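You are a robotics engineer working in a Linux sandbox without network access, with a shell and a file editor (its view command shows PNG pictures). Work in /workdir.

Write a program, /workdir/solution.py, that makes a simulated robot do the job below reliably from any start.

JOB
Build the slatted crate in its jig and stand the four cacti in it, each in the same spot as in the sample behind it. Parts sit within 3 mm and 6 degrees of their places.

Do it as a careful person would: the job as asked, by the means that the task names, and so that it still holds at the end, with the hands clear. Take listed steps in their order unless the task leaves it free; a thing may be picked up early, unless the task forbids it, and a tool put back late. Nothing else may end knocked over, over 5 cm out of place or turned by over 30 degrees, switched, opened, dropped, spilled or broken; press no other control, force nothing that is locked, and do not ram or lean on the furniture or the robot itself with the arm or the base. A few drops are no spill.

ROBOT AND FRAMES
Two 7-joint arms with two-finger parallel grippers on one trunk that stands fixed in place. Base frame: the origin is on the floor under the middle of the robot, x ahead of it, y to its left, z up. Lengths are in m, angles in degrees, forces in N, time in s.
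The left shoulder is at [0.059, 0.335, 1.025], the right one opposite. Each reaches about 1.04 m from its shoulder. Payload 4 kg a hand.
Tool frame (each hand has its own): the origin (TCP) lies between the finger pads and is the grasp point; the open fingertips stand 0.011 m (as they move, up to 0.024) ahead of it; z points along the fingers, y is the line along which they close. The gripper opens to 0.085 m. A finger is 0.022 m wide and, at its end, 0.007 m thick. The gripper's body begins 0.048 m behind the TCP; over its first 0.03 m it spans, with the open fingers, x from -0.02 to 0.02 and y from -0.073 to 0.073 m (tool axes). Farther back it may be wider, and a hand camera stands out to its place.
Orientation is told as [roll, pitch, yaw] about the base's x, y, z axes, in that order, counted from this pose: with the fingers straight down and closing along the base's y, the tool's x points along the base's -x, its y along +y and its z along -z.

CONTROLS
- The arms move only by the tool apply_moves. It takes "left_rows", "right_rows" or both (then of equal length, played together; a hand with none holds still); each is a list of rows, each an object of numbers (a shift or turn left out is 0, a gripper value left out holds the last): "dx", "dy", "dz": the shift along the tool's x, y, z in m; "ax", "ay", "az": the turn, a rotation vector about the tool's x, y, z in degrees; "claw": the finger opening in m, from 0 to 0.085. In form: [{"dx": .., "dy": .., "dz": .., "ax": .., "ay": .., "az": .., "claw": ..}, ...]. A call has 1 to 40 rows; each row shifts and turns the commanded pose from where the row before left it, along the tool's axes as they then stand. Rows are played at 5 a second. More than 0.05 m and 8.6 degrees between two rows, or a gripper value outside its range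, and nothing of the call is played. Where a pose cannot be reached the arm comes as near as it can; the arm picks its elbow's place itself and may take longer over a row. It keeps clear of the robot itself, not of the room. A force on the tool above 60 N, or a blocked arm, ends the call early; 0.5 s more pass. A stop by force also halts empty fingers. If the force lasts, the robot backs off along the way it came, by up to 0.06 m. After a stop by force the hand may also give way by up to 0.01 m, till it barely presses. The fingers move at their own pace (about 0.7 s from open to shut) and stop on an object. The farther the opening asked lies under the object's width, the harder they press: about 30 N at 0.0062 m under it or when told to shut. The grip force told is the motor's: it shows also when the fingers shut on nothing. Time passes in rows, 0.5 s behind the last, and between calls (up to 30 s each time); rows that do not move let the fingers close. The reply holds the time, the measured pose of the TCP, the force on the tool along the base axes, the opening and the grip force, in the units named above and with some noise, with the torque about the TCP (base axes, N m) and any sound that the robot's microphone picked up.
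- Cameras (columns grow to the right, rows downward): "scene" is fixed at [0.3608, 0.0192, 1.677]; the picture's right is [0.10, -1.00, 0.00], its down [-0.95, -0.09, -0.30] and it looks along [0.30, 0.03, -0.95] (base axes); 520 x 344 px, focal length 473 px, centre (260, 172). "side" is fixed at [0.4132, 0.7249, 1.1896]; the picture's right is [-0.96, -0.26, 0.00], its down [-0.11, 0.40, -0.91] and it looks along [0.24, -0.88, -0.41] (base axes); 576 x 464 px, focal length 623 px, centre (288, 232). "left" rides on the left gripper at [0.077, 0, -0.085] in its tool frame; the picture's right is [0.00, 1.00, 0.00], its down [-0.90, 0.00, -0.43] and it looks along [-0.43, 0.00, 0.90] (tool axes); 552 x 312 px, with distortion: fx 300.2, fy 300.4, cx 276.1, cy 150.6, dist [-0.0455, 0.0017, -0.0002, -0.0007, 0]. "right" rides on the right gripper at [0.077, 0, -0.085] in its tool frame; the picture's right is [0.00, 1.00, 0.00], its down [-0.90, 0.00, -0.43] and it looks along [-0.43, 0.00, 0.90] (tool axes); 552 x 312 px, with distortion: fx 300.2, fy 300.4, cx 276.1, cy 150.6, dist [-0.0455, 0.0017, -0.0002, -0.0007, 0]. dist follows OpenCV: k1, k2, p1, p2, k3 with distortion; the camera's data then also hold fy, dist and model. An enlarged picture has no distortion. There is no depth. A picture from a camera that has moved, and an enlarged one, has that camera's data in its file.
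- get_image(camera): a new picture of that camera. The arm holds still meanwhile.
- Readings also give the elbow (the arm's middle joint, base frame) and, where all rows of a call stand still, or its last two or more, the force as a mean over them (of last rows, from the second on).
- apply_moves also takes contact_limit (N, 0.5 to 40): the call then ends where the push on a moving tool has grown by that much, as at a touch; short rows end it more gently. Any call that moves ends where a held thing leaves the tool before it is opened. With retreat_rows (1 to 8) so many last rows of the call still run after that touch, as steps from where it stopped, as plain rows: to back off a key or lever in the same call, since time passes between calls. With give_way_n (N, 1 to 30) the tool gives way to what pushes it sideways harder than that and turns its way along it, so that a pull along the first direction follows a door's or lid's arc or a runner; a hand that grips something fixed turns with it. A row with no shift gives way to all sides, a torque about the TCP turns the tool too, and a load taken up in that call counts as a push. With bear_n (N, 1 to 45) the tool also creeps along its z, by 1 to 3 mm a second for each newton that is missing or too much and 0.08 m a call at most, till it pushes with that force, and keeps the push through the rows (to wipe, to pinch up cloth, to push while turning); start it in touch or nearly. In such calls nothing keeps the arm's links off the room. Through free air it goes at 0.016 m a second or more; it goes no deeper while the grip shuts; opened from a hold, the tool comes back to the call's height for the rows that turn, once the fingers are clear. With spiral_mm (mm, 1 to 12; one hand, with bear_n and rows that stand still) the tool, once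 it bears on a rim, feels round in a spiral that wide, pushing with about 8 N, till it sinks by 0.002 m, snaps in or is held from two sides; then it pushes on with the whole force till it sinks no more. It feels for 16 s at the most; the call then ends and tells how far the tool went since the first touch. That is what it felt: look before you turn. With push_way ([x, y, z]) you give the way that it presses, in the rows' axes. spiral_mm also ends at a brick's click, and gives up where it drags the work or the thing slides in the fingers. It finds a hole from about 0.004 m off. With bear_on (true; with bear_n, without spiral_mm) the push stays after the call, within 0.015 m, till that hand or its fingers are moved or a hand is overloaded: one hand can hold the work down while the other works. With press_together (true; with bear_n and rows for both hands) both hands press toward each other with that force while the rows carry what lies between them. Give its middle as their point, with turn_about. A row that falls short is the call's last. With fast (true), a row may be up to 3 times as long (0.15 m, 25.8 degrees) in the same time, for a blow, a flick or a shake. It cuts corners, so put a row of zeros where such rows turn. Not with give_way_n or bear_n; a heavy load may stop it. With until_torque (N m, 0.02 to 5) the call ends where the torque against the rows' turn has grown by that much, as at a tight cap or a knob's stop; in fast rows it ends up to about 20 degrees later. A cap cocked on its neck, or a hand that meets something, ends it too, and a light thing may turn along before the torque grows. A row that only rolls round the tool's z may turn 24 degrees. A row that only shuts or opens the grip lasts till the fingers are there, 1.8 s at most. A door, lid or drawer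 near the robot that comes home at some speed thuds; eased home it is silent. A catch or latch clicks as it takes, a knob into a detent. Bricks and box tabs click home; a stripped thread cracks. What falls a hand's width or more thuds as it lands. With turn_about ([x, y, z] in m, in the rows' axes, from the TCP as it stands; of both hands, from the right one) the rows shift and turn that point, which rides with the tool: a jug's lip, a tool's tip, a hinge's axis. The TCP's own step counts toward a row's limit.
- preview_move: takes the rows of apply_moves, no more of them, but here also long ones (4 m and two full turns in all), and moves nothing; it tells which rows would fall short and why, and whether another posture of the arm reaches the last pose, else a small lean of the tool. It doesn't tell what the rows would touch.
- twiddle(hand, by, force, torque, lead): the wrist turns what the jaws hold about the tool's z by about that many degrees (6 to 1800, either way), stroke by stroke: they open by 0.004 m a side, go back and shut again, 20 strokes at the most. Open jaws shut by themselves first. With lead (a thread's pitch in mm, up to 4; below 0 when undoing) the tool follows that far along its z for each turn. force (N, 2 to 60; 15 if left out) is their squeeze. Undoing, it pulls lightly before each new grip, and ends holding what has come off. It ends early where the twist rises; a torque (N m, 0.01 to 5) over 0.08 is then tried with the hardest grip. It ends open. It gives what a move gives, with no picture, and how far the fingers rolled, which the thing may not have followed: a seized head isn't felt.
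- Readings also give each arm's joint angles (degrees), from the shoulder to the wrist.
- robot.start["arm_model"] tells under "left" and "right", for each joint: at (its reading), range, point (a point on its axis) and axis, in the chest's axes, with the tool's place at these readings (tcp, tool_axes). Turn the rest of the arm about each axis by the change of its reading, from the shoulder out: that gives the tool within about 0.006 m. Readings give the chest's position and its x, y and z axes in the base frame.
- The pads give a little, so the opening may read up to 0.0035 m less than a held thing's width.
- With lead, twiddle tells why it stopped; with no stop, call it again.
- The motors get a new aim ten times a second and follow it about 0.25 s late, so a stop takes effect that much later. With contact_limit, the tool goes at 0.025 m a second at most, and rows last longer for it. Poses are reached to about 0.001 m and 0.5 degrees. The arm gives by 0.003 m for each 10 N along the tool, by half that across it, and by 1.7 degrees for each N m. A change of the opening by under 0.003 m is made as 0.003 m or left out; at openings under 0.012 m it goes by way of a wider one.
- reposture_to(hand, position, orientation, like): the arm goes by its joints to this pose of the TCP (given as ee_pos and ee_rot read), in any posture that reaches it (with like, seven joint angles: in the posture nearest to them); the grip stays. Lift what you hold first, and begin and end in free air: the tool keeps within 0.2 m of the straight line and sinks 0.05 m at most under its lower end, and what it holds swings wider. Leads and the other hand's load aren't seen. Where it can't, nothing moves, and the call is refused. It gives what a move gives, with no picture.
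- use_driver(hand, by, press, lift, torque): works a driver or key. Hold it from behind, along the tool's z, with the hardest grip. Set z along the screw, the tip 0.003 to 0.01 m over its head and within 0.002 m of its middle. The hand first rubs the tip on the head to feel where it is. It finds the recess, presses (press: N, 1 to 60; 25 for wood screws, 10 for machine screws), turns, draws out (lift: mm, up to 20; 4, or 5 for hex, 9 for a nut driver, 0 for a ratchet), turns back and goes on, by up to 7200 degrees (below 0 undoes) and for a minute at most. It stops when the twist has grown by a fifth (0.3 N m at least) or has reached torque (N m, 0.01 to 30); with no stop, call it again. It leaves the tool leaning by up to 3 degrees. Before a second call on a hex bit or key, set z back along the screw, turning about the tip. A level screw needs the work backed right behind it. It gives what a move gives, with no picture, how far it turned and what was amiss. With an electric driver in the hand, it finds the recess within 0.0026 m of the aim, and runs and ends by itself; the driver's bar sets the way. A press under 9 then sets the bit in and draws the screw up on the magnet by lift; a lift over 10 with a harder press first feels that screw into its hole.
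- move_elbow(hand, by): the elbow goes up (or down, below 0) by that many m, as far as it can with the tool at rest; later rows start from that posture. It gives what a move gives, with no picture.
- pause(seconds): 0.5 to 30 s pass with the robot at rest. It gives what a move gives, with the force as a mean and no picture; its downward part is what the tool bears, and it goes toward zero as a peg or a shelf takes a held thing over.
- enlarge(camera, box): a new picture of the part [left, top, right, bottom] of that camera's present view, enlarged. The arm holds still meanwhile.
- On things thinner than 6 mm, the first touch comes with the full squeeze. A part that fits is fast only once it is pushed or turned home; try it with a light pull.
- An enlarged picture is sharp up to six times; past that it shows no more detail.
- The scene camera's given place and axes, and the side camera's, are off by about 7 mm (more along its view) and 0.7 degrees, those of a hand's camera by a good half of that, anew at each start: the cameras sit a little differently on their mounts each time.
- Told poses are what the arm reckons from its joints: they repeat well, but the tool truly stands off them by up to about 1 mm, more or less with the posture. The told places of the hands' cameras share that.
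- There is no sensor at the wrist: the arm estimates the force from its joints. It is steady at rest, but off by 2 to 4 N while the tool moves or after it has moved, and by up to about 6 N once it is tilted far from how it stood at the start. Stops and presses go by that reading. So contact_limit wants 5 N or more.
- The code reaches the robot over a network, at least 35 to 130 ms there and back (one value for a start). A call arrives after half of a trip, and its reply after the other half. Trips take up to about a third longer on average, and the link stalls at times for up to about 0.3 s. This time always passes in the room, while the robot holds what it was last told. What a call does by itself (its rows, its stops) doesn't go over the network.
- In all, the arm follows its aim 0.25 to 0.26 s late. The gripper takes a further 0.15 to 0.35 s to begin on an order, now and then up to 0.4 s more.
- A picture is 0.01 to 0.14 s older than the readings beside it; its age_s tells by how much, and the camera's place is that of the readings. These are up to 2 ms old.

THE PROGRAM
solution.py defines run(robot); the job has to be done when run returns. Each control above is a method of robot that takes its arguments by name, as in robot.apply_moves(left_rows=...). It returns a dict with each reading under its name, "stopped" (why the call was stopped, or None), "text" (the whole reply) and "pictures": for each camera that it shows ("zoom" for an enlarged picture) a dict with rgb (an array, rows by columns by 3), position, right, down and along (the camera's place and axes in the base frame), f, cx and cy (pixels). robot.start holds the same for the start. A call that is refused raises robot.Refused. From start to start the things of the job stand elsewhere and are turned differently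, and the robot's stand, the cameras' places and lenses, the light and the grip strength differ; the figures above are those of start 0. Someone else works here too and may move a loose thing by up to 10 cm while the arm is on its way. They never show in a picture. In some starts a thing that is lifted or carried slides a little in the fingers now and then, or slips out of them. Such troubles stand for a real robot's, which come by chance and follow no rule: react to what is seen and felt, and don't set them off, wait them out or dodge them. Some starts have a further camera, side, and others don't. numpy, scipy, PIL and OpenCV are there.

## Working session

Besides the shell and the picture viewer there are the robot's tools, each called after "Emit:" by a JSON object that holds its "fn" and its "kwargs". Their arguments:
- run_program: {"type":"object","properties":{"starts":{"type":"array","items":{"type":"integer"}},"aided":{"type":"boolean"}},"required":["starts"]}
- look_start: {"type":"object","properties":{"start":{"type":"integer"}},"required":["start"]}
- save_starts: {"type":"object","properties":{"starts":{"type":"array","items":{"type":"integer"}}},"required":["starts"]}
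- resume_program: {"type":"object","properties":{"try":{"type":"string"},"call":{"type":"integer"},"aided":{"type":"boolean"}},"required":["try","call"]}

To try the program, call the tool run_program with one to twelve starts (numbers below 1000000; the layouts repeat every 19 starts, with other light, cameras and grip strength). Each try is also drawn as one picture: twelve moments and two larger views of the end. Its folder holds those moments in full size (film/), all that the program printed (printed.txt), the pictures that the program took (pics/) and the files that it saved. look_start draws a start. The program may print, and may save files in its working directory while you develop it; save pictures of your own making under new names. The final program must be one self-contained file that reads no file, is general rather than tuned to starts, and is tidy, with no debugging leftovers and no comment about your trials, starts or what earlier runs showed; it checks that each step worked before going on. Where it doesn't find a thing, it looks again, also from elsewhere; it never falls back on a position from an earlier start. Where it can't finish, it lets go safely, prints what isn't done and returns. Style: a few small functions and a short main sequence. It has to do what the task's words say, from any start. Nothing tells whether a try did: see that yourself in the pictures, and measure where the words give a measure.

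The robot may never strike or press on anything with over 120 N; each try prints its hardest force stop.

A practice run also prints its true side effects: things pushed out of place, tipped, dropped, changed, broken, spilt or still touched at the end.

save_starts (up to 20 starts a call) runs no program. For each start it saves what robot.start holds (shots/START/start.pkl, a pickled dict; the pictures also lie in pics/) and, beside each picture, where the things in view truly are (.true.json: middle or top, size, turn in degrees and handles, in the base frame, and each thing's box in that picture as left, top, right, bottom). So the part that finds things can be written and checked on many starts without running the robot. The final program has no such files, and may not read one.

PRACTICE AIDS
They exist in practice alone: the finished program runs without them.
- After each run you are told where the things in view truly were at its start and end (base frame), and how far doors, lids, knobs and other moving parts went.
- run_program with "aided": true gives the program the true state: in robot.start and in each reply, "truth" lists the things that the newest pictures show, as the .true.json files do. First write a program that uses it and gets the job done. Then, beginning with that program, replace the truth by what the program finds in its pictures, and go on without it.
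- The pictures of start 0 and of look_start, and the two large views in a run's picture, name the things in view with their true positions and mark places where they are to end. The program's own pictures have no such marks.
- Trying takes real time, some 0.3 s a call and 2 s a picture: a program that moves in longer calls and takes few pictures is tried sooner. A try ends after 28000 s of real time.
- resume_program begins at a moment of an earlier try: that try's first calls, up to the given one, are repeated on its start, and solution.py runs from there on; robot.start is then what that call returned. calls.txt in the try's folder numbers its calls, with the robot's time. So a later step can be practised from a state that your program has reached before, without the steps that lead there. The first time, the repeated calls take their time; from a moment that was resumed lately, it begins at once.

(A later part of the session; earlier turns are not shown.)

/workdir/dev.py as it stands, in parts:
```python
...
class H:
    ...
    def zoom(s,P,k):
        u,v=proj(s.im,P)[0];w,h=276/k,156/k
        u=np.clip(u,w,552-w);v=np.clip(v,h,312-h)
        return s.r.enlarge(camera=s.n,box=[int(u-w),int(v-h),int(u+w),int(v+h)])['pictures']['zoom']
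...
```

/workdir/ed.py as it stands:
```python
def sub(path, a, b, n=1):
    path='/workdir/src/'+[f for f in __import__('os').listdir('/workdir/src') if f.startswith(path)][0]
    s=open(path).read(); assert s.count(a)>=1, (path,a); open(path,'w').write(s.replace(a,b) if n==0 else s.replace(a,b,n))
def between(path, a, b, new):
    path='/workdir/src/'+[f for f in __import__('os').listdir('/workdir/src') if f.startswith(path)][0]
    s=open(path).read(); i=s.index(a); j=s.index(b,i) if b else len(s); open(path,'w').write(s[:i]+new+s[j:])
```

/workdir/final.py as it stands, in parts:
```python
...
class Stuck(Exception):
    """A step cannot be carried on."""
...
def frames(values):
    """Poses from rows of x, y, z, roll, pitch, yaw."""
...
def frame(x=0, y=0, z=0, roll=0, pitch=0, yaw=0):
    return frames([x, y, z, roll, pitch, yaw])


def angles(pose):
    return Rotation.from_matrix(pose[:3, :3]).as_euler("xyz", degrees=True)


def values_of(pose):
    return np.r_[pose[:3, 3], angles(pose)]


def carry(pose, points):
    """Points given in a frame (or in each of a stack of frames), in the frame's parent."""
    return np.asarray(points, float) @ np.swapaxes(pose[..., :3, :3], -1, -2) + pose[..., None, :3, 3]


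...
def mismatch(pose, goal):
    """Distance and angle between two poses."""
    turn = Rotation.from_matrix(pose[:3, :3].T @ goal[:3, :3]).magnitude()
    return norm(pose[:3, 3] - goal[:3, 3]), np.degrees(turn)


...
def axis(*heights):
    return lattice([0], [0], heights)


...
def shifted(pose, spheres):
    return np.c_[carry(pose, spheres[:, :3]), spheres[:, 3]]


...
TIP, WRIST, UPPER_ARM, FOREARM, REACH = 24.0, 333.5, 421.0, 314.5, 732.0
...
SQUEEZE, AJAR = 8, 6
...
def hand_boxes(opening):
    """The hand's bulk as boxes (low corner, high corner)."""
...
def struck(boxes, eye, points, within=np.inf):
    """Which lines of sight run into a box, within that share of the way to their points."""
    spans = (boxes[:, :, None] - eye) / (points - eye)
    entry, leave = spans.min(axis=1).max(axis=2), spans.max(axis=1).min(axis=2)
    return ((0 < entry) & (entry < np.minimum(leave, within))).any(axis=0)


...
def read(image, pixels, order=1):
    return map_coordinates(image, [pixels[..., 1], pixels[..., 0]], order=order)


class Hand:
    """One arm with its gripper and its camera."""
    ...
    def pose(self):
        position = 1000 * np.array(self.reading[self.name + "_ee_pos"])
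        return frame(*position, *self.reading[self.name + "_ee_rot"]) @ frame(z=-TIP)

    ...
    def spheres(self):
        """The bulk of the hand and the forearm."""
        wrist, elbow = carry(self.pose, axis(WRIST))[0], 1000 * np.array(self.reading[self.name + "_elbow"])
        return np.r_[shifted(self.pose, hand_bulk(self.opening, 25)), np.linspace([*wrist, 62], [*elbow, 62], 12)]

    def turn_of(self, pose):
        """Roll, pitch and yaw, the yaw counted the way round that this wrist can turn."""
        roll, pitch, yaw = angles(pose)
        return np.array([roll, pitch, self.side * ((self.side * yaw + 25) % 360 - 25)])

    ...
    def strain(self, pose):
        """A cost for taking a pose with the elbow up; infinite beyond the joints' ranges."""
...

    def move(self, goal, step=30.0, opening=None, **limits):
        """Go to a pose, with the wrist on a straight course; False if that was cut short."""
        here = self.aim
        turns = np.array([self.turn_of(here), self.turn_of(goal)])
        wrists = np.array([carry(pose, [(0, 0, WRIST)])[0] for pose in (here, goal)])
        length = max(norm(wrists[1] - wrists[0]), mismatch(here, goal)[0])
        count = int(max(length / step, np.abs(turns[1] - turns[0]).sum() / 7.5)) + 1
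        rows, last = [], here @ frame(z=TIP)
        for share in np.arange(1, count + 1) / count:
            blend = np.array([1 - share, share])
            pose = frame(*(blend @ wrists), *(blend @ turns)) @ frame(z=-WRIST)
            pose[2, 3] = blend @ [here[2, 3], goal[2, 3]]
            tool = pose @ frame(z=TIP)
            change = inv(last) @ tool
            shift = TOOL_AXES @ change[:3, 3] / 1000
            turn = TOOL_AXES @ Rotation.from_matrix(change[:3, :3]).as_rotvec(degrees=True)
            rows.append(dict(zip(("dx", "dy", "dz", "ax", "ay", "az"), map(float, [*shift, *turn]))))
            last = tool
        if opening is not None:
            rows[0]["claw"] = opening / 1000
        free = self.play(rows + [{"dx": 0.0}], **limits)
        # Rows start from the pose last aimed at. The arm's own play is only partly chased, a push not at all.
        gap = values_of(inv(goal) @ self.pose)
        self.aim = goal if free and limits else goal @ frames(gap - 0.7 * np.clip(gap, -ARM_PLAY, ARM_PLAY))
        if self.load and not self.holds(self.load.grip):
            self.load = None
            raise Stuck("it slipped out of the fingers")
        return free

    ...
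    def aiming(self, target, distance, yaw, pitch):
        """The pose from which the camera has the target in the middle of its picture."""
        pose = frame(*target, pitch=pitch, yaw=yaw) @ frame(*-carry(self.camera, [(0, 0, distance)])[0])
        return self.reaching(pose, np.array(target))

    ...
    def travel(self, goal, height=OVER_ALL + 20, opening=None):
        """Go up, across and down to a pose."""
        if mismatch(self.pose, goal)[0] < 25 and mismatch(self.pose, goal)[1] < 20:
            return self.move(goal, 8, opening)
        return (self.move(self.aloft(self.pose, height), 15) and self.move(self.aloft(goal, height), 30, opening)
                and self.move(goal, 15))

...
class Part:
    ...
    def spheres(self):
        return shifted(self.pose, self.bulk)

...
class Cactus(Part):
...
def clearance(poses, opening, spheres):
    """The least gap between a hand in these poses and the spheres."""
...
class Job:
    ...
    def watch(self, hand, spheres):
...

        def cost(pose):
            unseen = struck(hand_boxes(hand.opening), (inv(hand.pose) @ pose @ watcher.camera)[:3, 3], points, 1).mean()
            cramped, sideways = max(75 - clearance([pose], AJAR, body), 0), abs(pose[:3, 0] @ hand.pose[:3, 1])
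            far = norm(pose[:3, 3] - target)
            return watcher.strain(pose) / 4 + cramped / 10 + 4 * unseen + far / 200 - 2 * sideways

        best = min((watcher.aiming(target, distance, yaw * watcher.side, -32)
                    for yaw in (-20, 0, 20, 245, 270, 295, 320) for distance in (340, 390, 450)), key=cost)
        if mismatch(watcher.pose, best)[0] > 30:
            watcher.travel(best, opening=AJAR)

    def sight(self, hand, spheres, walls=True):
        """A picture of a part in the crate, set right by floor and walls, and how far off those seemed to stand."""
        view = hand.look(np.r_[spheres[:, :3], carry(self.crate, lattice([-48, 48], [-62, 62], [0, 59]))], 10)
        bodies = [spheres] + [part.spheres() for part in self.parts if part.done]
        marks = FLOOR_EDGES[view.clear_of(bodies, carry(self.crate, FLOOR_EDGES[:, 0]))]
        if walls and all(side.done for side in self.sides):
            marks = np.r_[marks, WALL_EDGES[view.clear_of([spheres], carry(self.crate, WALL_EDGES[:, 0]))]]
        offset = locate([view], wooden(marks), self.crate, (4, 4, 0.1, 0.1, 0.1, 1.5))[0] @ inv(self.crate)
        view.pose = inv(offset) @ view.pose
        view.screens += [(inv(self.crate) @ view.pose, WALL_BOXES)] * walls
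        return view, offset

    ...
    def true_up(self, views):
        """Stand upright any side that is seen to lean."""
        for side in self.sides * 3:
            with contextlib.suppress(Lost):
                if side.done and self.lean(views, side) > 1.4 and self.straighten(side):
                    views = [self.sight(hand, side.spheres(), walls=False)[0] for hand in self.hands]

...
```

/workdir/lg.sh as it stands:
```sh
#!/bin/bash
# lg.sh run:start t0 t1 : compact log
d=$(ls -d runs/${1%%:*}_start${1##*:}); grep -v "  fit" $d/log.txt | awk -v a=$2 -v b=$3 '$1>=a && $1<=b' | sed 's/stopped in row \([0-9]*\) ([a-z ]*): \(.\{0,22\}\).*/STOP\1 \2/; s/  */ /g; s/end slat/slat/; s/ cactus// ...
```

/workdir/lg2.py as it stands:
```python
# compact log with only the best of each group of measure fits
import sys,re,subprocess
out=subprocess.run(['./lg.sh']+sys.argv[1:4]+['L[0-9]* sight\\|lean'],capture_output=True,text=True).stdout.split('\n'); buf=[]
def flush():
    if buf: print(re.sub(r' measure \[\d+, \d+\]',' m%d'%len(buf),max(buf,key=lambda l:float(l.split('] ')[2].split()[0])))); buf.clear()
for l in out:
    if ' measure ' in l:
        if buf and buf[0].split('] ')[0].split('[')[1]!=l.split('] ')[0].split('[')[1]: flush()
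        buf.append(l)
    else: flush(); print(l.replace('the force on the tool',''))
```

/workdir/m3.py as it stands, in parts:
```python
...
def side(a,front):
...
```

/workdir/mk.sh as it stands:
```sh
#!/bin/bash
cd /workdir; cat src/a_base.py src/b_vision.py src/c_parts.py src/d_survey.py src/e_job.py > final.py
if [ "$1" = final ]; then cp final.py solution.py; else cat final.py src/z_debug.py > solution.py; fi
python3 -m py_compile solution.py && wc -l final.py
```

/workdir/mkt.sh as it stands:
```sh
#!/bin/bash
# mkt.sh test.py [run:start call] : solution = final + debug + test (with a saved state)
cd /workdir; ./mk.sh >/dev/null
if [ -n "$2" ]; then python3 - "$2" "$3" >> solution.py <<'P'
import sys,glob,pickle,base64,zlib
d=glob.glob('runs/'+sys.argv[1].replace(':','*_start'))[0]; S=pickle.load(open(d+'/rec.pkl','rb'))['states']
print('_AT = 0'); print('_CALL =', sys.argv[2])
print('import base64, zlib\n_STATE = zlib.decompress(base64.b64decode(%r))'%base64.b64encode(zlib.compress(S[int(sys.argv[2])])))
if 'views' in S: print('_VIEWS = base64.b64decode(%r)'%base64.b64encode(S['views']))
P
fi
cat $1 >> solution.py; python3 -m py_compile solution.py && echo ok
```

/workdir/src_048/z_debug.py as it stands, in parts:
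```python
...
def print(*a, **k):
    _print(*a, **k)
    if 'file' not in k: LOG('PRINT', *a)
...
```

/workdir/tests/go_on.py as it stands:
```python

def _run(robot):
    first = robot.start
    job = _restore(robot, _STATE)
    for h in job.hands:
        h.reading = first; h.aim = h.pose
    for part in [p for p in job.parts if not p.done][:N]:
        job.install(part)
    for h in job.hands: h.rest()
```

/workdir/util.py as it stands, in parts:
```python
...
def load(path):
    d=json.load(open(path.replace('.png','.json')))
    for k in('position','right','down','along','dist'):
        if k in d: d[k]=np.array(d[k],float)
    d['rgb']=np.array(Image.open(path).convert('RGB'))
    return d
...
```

View /workdir/runs/053_start210/film.png

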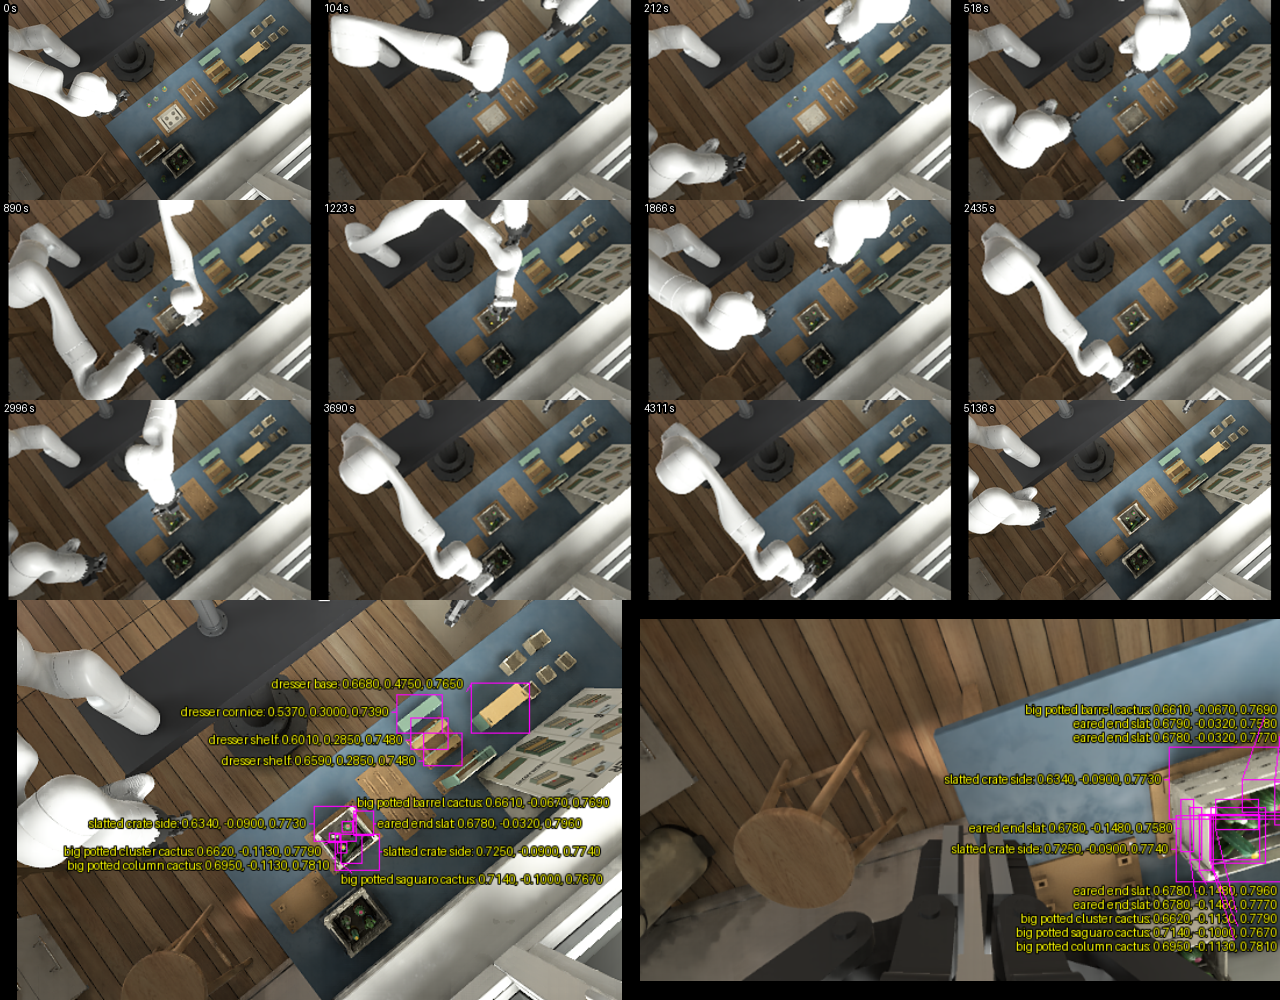

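```bash
cd /workdir && grep "#771 \|#777 \|#787 " runs/053_start210/log.txt | cut -c1-700; echo; grep -c "other arm" runs/0[34]*/log.txt runs/053*/log.txt | grep -v ":0"; grep -h "out of reach" runs/047*/log.txt runs/053_start[5]*/log.txt runs/053_start211/log.txt runs/04[01]*/log.txt| cut -c1-330 | head -20
```

```text
 1217   #771 apply l  [ 485.6  161.9 1045.1] F [-3.6, 1.0, -1.0] w 6.1 g 0.0  left hand out of reach, approached as far as the arm can: row 8 (row 8: the arm would meet the other arm; short by 0.006 m and 0.0 degrees) [-4.7, 20.2, -45.5, 90.1, 27.0, 70.4, 113.8]
 1225   #777 apply r 7 [690.2 -61.7 890.9] F [2.5, 0.0, 1.4] w 12.2 g 22.3  right hand out of reach, approached as far as the arm can: row 3 (row 3: the arm would meet the other arm; short by 0.004 m and 0.0 degrees) [65.0, 93.8, 121.4, 65.8, -81.2, 85.5, -38.5]
 1235   #787 apply r 7 [690.1 -61.4 898.9] F [1.7, 1.5, 0.8] w 12.2 g 22.3  right hand out of reach, approached as far as the arm can: row 1 (row 1: the arm would meet the other arm; short by 0.004 m and 0.0 degrees) [64.9, 93.0, 121.5, 65.3, -80.7, 85.8, -38.4]

runs/034_start23/log.txt:10
runs/034_start28/log.txt:2
runs/053_start210/log.txt:30
  933   #588 apply r  [ 572.3 -217.3 1060.1] F [-1.3, 1.0, -0.5] w 6.0 g 0.0  right hand out of reach, approached as far as the arm can: row 10 (row 10: joint 6 at its end (1 is at the shoulder); short by 0.006 m and 4.0 degrees) [1.3, 49.6, -14.3, 33.4, -4.4, 117.0, -20.7]
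```

View /workdir/runs/053_start210/film/05_1223s.png

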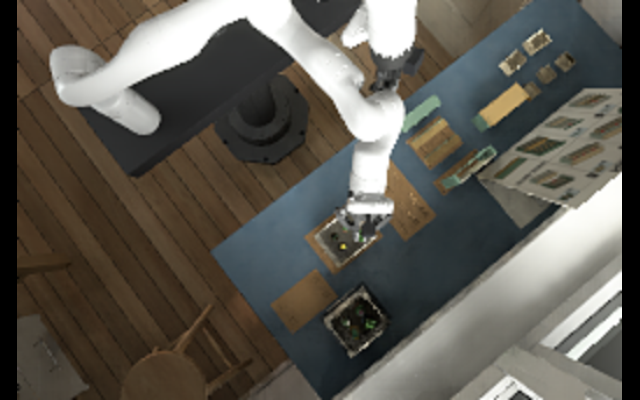

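```bash
cd /workdir && cat > t90.py <<'E'
import pickle, sys, numpy as np
exec(open('final.py').read())
np.set_printoptions(precision=1, suppress=True, linewidth=200)
R=pickle.load(open('runs/053_start210/rec.pkl','rb'))
st=pickle.loads(R['states'][754]); hands=[]
for d in st['hands']:
    h=Hand.__new__(Hand); h.__dict__.update(d); h.load=None; hands.append(h)
L,Rt=hands; L.other,Rt.other=Rt,L
rec=R['rec'][207]; pose=rec['views'][0]['hands'][0][0]; print(values_of(pose), values_of(rec['views'][0]['hands'][1][0]))
am=st['start']['arm_model']['right']
def fk(q):
    T=np.eye(4); pts=[]
    for i in range(7):
        p=1000*np.array(am['point'][i]); a=np.array(am['axis'][i]); pts.append(carry(T,[p])[0])
        M=np.eye(4); M[:3,:3]=Rotation.from_rotvec(a*(q[i]-am['at'][i]),degrees=True).as_matrix(); T=T@frame(*p)@M@frame(*-p)
    return np.array(pts)+1000*np.array(st['start']['chest position'])
P=fk([64.9, 93.0, 121.5, 65.3, -80.7, 85.8, -38.4]); print(P)
tcp=pose@frame(z=TIP)
Rt.reading=dict(Rt.reading, right_ee_pos=tcp[:3,3]/1000, right_ee_rot=angles(tcp), right_elbow=P[3]/1000, right_gripper_width=0.012)
body=Rt.spheres(); part=Cactus('saguaro',frame()); sph=shifted(rec['pose'],part.bulk); target=sph[:,:3].mean(0)+[0,0,20]; points=carry(inv(pose),sph[:,:3])
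print('stuck gap', clearance([rec['views'][0]['hands'][1][0]],AJAR,body))
rest=frame(450,360,1020,yaw=20)
for yaw in (-20,0,20,245,270,295,320):
  for dist in (340,390,450):
    p=L.aiming(target,dist,yaw,-32)
    unseen=struck(hand_boxes(12),(inv(pose)@p@L.camera)[:3,3],points,1).mean()
    gap=clearance([p],AJAR,body); sw=abs(p[:3,0]@pose[:3,1])
    path=[frames(np.r_[(1-s)*rest[:3,3]+s*p[:3,3],(1-s)*L.turn_of(rest)+s*L.turn_of(p)]) for s in (.25,.5,.75)]
    c=L.strain(p)/4+max(75-gap,0)/10+4*unseen+norm(p[:3,3]-target)/200-2*sw
    print(yaw,dist,values_of(p),'wrist',carry(p,axis(WRIST))[0],'strain %.1f gap %.0f pathgap %.0f unseen %.2f sw %.2f cost %.2f'%(L.strain(p),gap,clearance(path,AJAR,body),unseen,sw,c))
E
python3 t90.py
```

```text
[702.7 -72.3 879.8  -0.2  40.1 140.9] [ 490.7  163.8 1021.7    0.1  -13.1   20. ]
[[  60.1 -330.1  896.3]
 [  65.  -332.4 1024.7]
 [ 159.9 -144.8 1013.6]
 [ 252.    43.7  997.2]
 [ 440.2   56.9 1086. ]
 [ 534.3   64.7 1133.8]
 [ 618.6   -3.5 1006.1]]
stuck gap -33.868638917750644
-20 340 [ 540.4  -11.2 1025.1    0.   -32.   -20. ] wrist [ 374.4   49.3 1307.9] strain 0.0 gap -62 pathgap -62 unseen 0.82 sw 0.28 cost 17.47
-20 390 [ 500.9    3.2 1052.1    0.   -32.   -20. ] wrist [ 334.8   63.7 1334.9] strain 0.0 gap -62 pathgap -62 unseen 0.79 sw 0.28 cost 17.60
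-20 450 [ 453.4   20.5 1084.4    0.   -32.   -20. ] wrist [ 287.3   81.  1367.2] strain 0.0 gap -43 pathgap -37 unseen 0.76 sw 0.28 cost 15.88
0 340 [ 530.4  -67.4 1025.1    0.   -32.     0. ] wrist [ 353.7  -67.4 1307.9] strain 0.0 gap -5 pathgap -62 unseen 0.52 sw 0.53 cost 10.07
0 390 [ 488.3  -67.4 1052.1    0.   -32.     0. ] wrist [ 311.6  -67.4 1334.9] strain 0.0 gap -4 pathgap -62 unseen 0.52 sw 0.53 cost 10.20
0 450 [ 437.7  -67.4 1084.4    0.   -32.     0. ] wrist [ 261.   -67.4 1367.2] strain 0.0 gap 24 pathgap -60 unseen 0.52 sw 0.53 cost 7.73
20 340 [ 540.3 -123.7 1025.1    0.   -32.    20. ] wrist [ 374.2 -184.2 1307.9] strain 0.0 gap 80 pathgap -62 unseen 0.61 sw 0.73 cost 2.02
20 390 [ 500.7 -138.1 1052.1    0.   -32.    20. ] wrist [ 334.6 -198.6 1334.9] strain 0.0 gap 80 pathgap -62 unseen 0.61 sw 0.73 cost 2.27
20 450 [ 453.2 -155.4 1084.4    0.   -32.    20. ] wrist [ 287.1 -215.9 1367.2] strain 0.1 gap 80 pathgap -56 unseen 0.61 sw 0.73 cost 2.59
245 340 [ 723.2   98.3 1020.2   13.   -32.2 -115. ] wrist [ 728.4  287.  1295.2] strain 2.6 gap 80 pathgap 33 unseen 0.61 sw 0.82 cost 2.50
245 390 [ 723.6  142.9 1044.2   15.   -32.2 -115. ] wrist [ 718.   335.1 1316.6] strain 2.3 gap 80 pathgap 45 unseen 0.64 sw 0.82 cost 2.79
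245 450 [ 722.3  196.8 1072.1   17.   -32.3 -115. ] wrist [ 705.9  392.4 1341.8] strain 2.5 gap 80 pathgap 59 unseen 0.61 sw 0.82 cost 3.02
270 340 [ 695.2   96.8 1025.1    0.   -32.   -90. ] wrist [ 695.2  273.6 1307.9] strain 0.5 gap 56 pathgap 29 unseen 0.70 sw 0.66 cost 4.57
270 390 [ 695.2  139.  1052.1    0.   -32.   -90. ] wrist [ 695.2  315.7 1334.9] strain 1.1 gap 80 pathgap 46 unseen 0.70 sw 0.66 cost 3.05
270 450 [ 695.2  189.5 1084.4    0.   -32.   -90. ] wrist [ 695.2  366.2 1367.2] strain 2.6 gap 80 pathgap 59 unseen 0.67 sw 0.66 cost 3.60
295 340 [ 625.7   81.5 1025.1   -0.   -32.   -65. ] wrist [ 551.   241.7 1307.9] strain 0.0 gap -31 pathgap 18 unseen 0.79 sw 0.37 cost 14.08
295 390 [ 607.9  119.7 1052.1   -0.   -32.   -65. ] wrist [ 533.2  279.9 1334.9] strain 0.0 gap -12 pathgap 31 unseen 0.76 sw 0.37 cost 12.29
295 450 [ 586.5  165.5 1084.4   -0.   -32.   -65. ] wrist [ 511.8  325.7 1367.2] strain 0.0 gap 23 pathgap 48 unseen 0.73 sw 0.37 cost 8.97
320 340 [ 569.1   38.3 1025.1    0.   -32.   -40. ] wrist [ 433.7  151.9 1307.9] strain inf gap -62 pathgap -18 unseen 0.94 sw 0.01 cost inf
320 390 [ 536.8   65.3 1052.1    0.   -32.   -40. ] wrist [ 401.4  178.9 1334.9] strain inf gap -62 pathgap 1 unseen 0.91 sw 0.01 cost inf
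320 450 [ 498.1   97.8 1084.4    0.   -32.   -40. ] wrist [ 362.7  211.4 1367.2] strain inf gap -34 pathgap 16 unseen 0.91 sw 0.01 cost inf
```

```bash
cd /workdir && python3 - <<'E'
from ed import *
between('a','''    def move(self, goal, step=30.0''','''            tool = pose @ frame(z=TIP)''','''    def course(self, goal, step=30.0):
        """The poses on the way to a goal, with the wrist on a straight line."""
        here = self.aim
        turns = np.array([self.turn_of(here), self.turn_of(goal)])
        wrists = np.array([carry(pose, [(0, 0, WRIST)])[0] for pose in (here, goal)])
        length = max(norm(wrists[1] - wrists[0]), mismatch(here, goal)[0])
        count = int(max(length / step, np.abs(turns[1] - turns[0]).sum() / 7.5)) + 1
        blends = np.linspace([1, 0], [0, 1], count + 1)[1:]
        poses = frames(np.c_[blends @ wrists, blends @ turns]) @ frame(z=-WRIST)
        poses[:, 2, 3] = blends @ [here[2, 3], goal[2, 3]]
        return poses

    def move(self, goal, step=30.0, opening=None, **limits):
        """Go to a pose; False if that was cut short."""
        rows, last = [], self.aim @ frame(z=TIP)
        for pose in self.course(goal, step):
''')
between('e','''        def cost(pose):
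            unseen''','''    def sight(self''','''        def cost(pose):
            unseen = struck(hand_boxes(hand.opening), (inv(hand.pose) @ pose @ watcher.camera)[:3, 3], points, 1).mean()
            cramped, sideways = max(75 - clearance([pose], AJAR, body), 0), abs(pose[:3, 0] @ hand.pose[:3, 1])
            barred, far = max(15 - clearance(watcher.course(pose)[::3], AJAR, body), 0), norm(pose[:3, 3] - target)
            return watcher.strain(pose) / 4 + cramped / 10 + barred / 5 + 4 * unseen + far / 200 - 2 * sideways

        poses = [min((watcher.aiming(target, distance, yaw * watcher.side, -32) for distance in (340, 390, 450)),
                     key=cost) for yaw in (-20, 0, 20, 245, 270, 295, 320)]
        for pose in sorted(poses, key=cost)[:3]:
            if mismatch(watcher.pose, pose)[0] > 30:
                watcher.travel(pose, opening=AJAR)
            if mismatch(watcher.pose, pose)[0] < 60:
                return
            watcher.rest()
        raise Stuck("the other hand cannot get a view of it")

''')
sub('e','''            with contextlib.suppress(Lost):
                if side.done and''','''            with contextlib.suppress(Stuck):
                if side.done and''')
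E
./mk.sh; grep -n "def course" -A32 final.py
python3 - <<'E'
import json,glob,os,cv2,numpy as np
d='/workdir/runs/048_start210/pics/'
fs=sorted(glob.glob(d+'*zoom.json'), key=lambda f:int(os.path.basename(f).split('_')[0]))
out=[]
for f in fs[-110:]:
    j=json.load(open(f)); p=np.array(j['position'])*1000
    out.append('%s:%d,%d,%d'%(os.path.basename(f).split('_')[0],*p))
print(' '.join(out))
E
```

```text
1628 final.py
382:    def course(self, goal, step=30.0):
383-        """The poses on the way to a goal, with the wrist on a straight line."""
384-        here = self.aim
385-        turns = np.array([self.turn_of(here), self.turn_of(goal)])
386-        wrists = np.array([carry(pose, [(0, 0, WRIST)])[0] for pose in (here, goal)])
387-        length = max(norm(wrists[1] - wrists[0]), mismatch(here, goal)[0])
388-        count = int(max(length / step, np.abs(turns[1] - turns[0]).sum() / 7.5)) + 1
389-        blends = np.linspace([1, 0], [0, 1], count + 1)[1:]
390-        poses = frames(np.c_[blends @ wrists, blends @ turns]) @ frame(z=-WRIST)
391-        poses[:, 2, 3] = blends @ [here[2, 3], goal[2, 3]]
392-        return poses
393-
394-    def move(self, goal, step=30.0, opening=None, **limits):
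395-        """Go to a pose; False if that was cut short."""
396-        rows, last = [], self.aim @ frame(z=TIP)
397-        for pose in self.course(goal, step):
398-            tool = pose @ frame(z=TIP)
399-            change = inv(last) @ tool
400-            shift = TOOL_AXES @ change[:3, 3] / 1000
401-            turn = TOOL_AXES @ Rotation.from_matrix(change[:3, :3]).as_rotvec(degrees=True)
402-            rows.append(dict(zip(("dx", "dy", "dz", "ax", "ay", "az"), map(float, [*shift, *turn]))))
403-            last = tool
404-        if opening is not None:
405-            rows[0]["claw"] = opening / 1000
406-        free = self.play(rows + [{"dx": 0.0}], **limits)
407-        # Rows start from the pose last aimed at. The arm's own play is only partly chased, a push not at all.
408-        gap = values_of(inv(goal) @ self.pose)
409-        self.aim = goal if free and limits else goal @ frames(gap - 0.7 * np.clip(gap, -ARM_PLAY, ARM_PLAY))
410-        if self.load and not self.holds(self.load.grip):
411-            self.load = None
412-            raise Stuck("it slipped out of the fingers")
413-        return free
414-
618:678,-317,1025 624:745,-33,940 626:678,-317,1025 632:745,-33,940 634:678,-317,1025 643:468,19,1187 645:469,-300,1188 653:593,-203,917 666:715,-119,958 668:391,31,1051 675:714,-118,958 678:391,31,1051 686:468,20,1187 688:468,-301,1187 695:588,-19,945 709:756,-119,979 711:385,0,1091 718:762,-121,978 720:385,0,1091 728:468,19,1188 730:468,-300,1187 737:611,-120,928 751:736,-116,961 753:391,-13,1063 760:737,-115,961 762:391,-13,1063 770:468,19,1187 772:470,-300,1188 780:888,-320,974 792:692,-66,1012 794:397,133,1110 801:696,-66,1018 803:397,133,1110 810:766,-56,962 819:529,20,1151 821:529,-300,1151 829:468,19,1187 831:468,-300,1187 839:531,-91,1126 841:543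,-420,1137 849:541,-58,1137 851:542,-379,1137 859:501,123,1175 861:502,-196,1175 869:542,-47,1137 871:542,-367,1137 880:522,420,1158 882:505,87,1144 890:531,-92,1126 892:542,-419,1137 899:919,-275,1065 907:530,-91,1125 909:542,-420,1137 917:901,-263,1111 925:536,-79,1132 927:542,-403,1137 934:927,-245,1083 942:483,46,1184 944:483,-274,1184 952:663,-113,1111 960:508,144,1170 962:509,-175,1171 969:757,-14,1081 977:486,36,1183 979:486,-286,1182 987:674,-123,1083 992:767,-56,961 1000:530,19,1151 1002:530,-300,1151 1010:468,19,1187 1012:468,-300,1187 1020:531,-90,1126 1022:542,-420,1138 1030:542,-59,1137 1032:542,-379,1138 1040:502,118,1175 1042:501,-202,1175 1051:541,-46,1137 1053:542,-366,1137 1061:530,-90,1126 1063:542,-419,1138 1067:530,-89,1126 1069:542,-417,1137 1076:941,-260,1062 1084:530,-91,1127 1086:543,-420,1138 1093:928,-272,1079 1102:542,-60,1138 1104:543,-380,1137 1111:929,-223,1085 1119:508,134,1170 1121:509,-187,1170 1128:756,-25,1087 1136:497,88,1177 1138:497,-231,1178 1145:715,-72,1132 1154:467,57,1187 1156:468,-262,1187 1163:608,-100,1158 1168:767,-58,961 1182:723,-78,1000 1184:556,231,1103 1190:702,-70,1005 1192:695,219,1075 1201:701,-66,1005 1203:695,219,1075 1212:478,69,1186 1214:479,-251,1186 1216:478,69,1186 1218:479,-251,1186
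```

```bash
cd /workdir && python3 - <<'E'
import cv2, numpy as np
d='/workdir/runs/048_start210/pics/'
ids=[792,794,801,803,810,992,1168,1190,1192]
ims=[]
for i in ids:
    im=cv2.imread(d+'%03d_zoom.png'%i); im=cv2.resize(im,(520,296)); cv2.putText(im,str(i),(5,20),0,0.7,(0,255,255),2); ims.append(im)
cv2.imwrite('v/a.png',np.vstack([np.hstack(ims[r*3:r*3+3]) for r in range(3)]))
E
```

```text
(no output)
```

View /workdir/v/a.png

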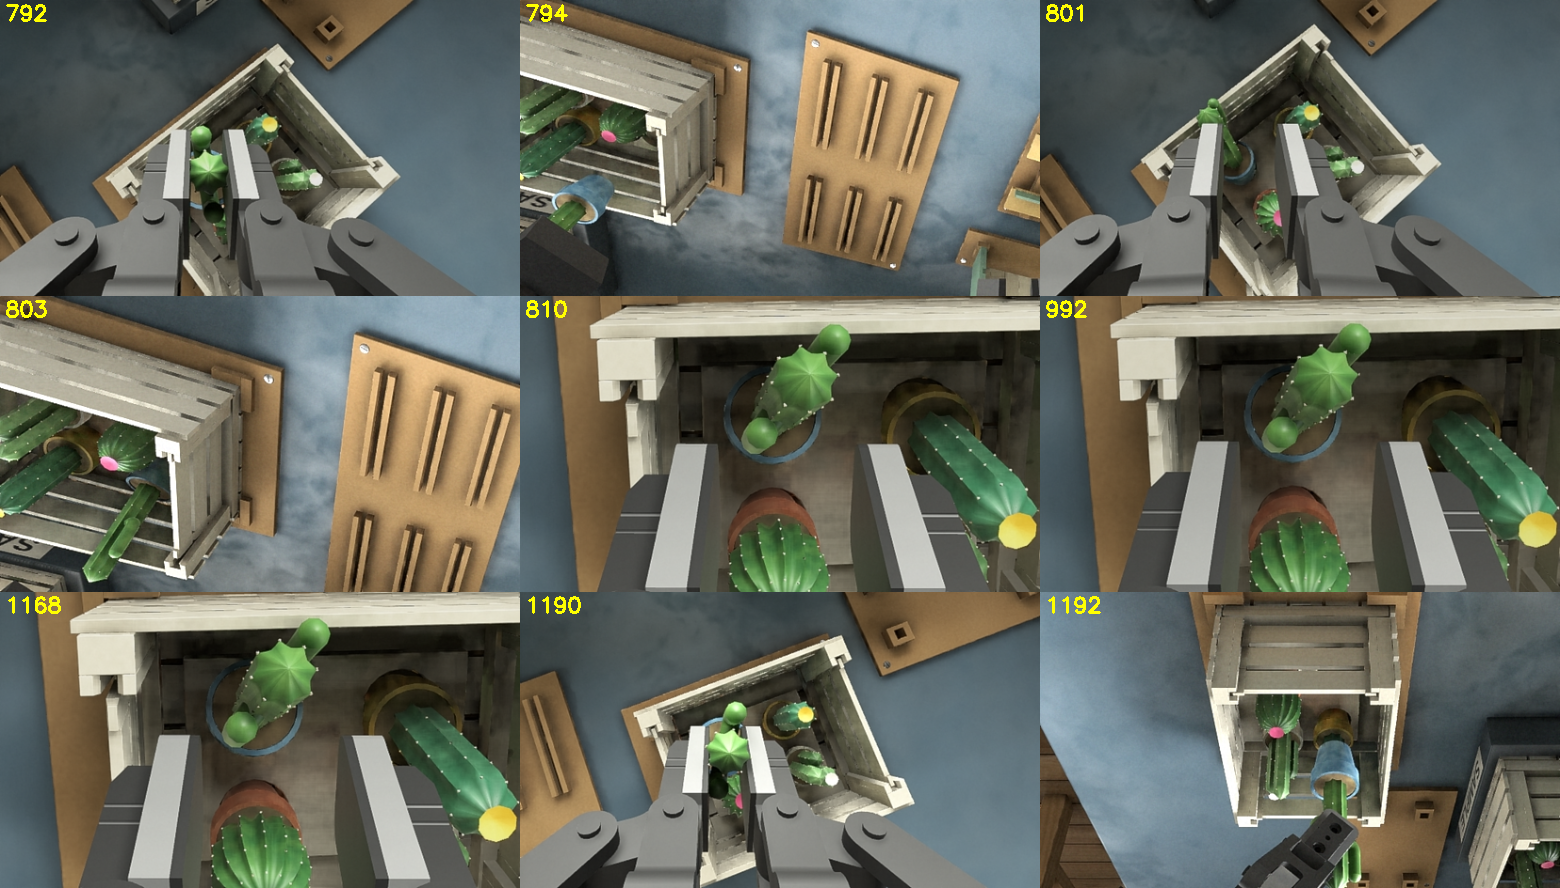

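```bash
cd /workdir && ./mkt.sh tests/go_on.py 053:210 754; echo "N=1" >> solution.py
```

```text
ok
```

Emit:
{"fn": "resume_program", "kwargs": {"try": "053_start210", "call": 754, "aided": true}}

```text
start 210: the program ran to its end; ended at 1264 s after 41 calls; force stops 0; side effects: none; picture: runs/054_start210/film.png
truly, at the start (base frame, m): slatted crate side middle [0.727, -0.285, 0.769], turned -90.0 degrees; slatted crate side middle [0.775, -0.285, 0.769], turned -90.0 degrees; eared end slat middle [0.626, 0.131, 0.744], turned -90.0 degrees; eared end slat middle [0.626, 0.095, 0.744], turned -90.0 degrees; eared end slat middle [0.626, 0.059, 0.744], turned -90.0 degrees; eared end slat middle [0.74, 0.131, 0.744], turned -90.0 degrees; eared end slat middle [0.74, 0.095, 0.744], turned -90.0 degrees; eared end slat middle [0.74, 0.059, 0.744], turned -90.0 degrees; big potted barrel cactus middle [0.543, -0.143, 0.76], turned -61.0 degrees; big potted cluster cactus middle [0.539, -0.093, 0.77], turned -15.0 degrees; big potted saguaro cactus middle [0.893, -0.32, 0.777], turned -150.0 degrees; big potted column cactus middle [0.526, -0.022, 0.772], turned 58.0 degrees; crate floor middle [0.678, -0.09, 0.742], turned -90.0 degrees; dresser cornice middle [0.537, 0.3, 0.739], turned -90.0 degrees; dresser shelf middle [0.601, 0.285, 0.748], turned -90.0 degrees; dresser shelf middle [0.659, 0.285, 0.748], turned -90.0 degrees
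truly, at the end (base frame, m): slatted crate side middle [0.634, -0.09, 0.773], turned 90.0 degrees; slatted crate side middle [0.723, -0.09, 0.773], turned -90.0 degrees; eared end slat middle [0.678, -0.148, 0.795], turned -90.0 degrees; eared end slat middle [0.678, -0.148, 0.776], turned -90.0 degrees; eared end slat middle [0.678, -0.148, 0.757], turned -90.0 degrees; eared end slat middle [0.678, -0.032, 0.795], turned -90.0 degrees; eared end slat middle [0.678, -0.032, 0.776], turned -90.0 degrees; eared end slat middle [0.679, -0.032, 0.757], turned -90.0 degrees; big potted barrel cactus middle [0.661, -0.067, 0.769], turned -66.0 degrees; big potted cluster cactus middle [0.661, -0.113, 0.779], turned -1.0 degrees; big potted saguaro cactus middle [0.697, -0.066, 0.786], turned 150.0 degrees; big potted column cactus middle [0.695, -0.112, 0.781], turned 59.0 degrees; dresser cornice middle [0.537, 0.3, 0.739], turned -90.0 degrees; dresser shelf middle [0.601, 0.285, 0.748], turned -90.0 degrees; dresser base middle [0.668, 0.475, 0.765], turned -90.0 degrees; dresser shelf middle [0.659, 0.285, 0.748], turned -90.0 degrees
```

```bash
cd /workdir && python3 lg2.py 054:210 0 9999 | cut -c1-200 | head -40
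```

```text
 1185 state 760 saguaro
 1185 plan saguaro 4.4 right [0 40. -156.7] [0 40. -219.1] 12.5 [695.3 -67.5 738.9] 0.5s
 1200 L0 look_ov [767] saguaro d [-2.5 0.1 -0.2 0 0.2 -2.1] 0.86 [892.7 -319.3 729.8 0 0.2 -149.8] true [893. -320. 777.] top 823 yaw -150.0 tilt 0
 1204 #769 r 8 [885.3 -323. 812.1] F [1.6, 0.8, -0.3] w 23.7 g 0.0 
 1205 #770 r [885.3 -323. 813.2] F [1.3, 1.4, -0.2] w 12.2 g 16.3 
 1229 L3 m3 saguaro d [-0.6 0.6 -0.7 0.6 -0.8 1.1] 0.77 [693.6 -68.8 813.9 0.4 -0.8 151.3] true [695. -68. 862.] top 908 yaw 151.0 tilt 0
 1237 #784 r 7 [689.6 -61.6 825.7] F [2.9, -0.3, 1.4] w 12.2 g 16.3 
 1239 #785 r 7 [690.4 -61.6 821.9] F [2.4, -0.4, 2.2] w 12.2 g 16.3 STOP8  
 1240 #786 r [690.4 -61.6 821.9] F [2.3, -0.3, 1.8] w 17.9 g 0.3 
 1245 L8 judge [789, 791] saguaro d [-0.2 -1.3 1.3 -0.2 -0.5 1.7] 0.61 [696.1 -66.4 740.2 -0.2 -0.5 152.6] true [697. -66. 786.] top 832 yaw 150.0 tilt 0
 1264 real time 49
```

```bash
cd /workdir; for f in runs/0[2-5]*/printed.txt; do d=$(dirname $f); if ! grep -q "DROPPED" $d/log.txt 2>/dev/null; then n=$(grep -h "slipped" $f | cut -d: -f1 | tr '\n' ','); [ -n "$n" ] && echo -n "$(basename $d)=$n "; fi; done; echo; ./mk.sh; cp -r src src_054
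```

```text
020_start9=end slat, 024_start1=side, 024_start16=side, 033_start22=end slat, 039_start110=side, 039_start27=end slat, 047_start44=end slat, 047_start49=side,end slat, 048_start213=side, 048_start217=side, 053_start210=end slat, 053_start55=side,end slat, 
1628 final.py
```

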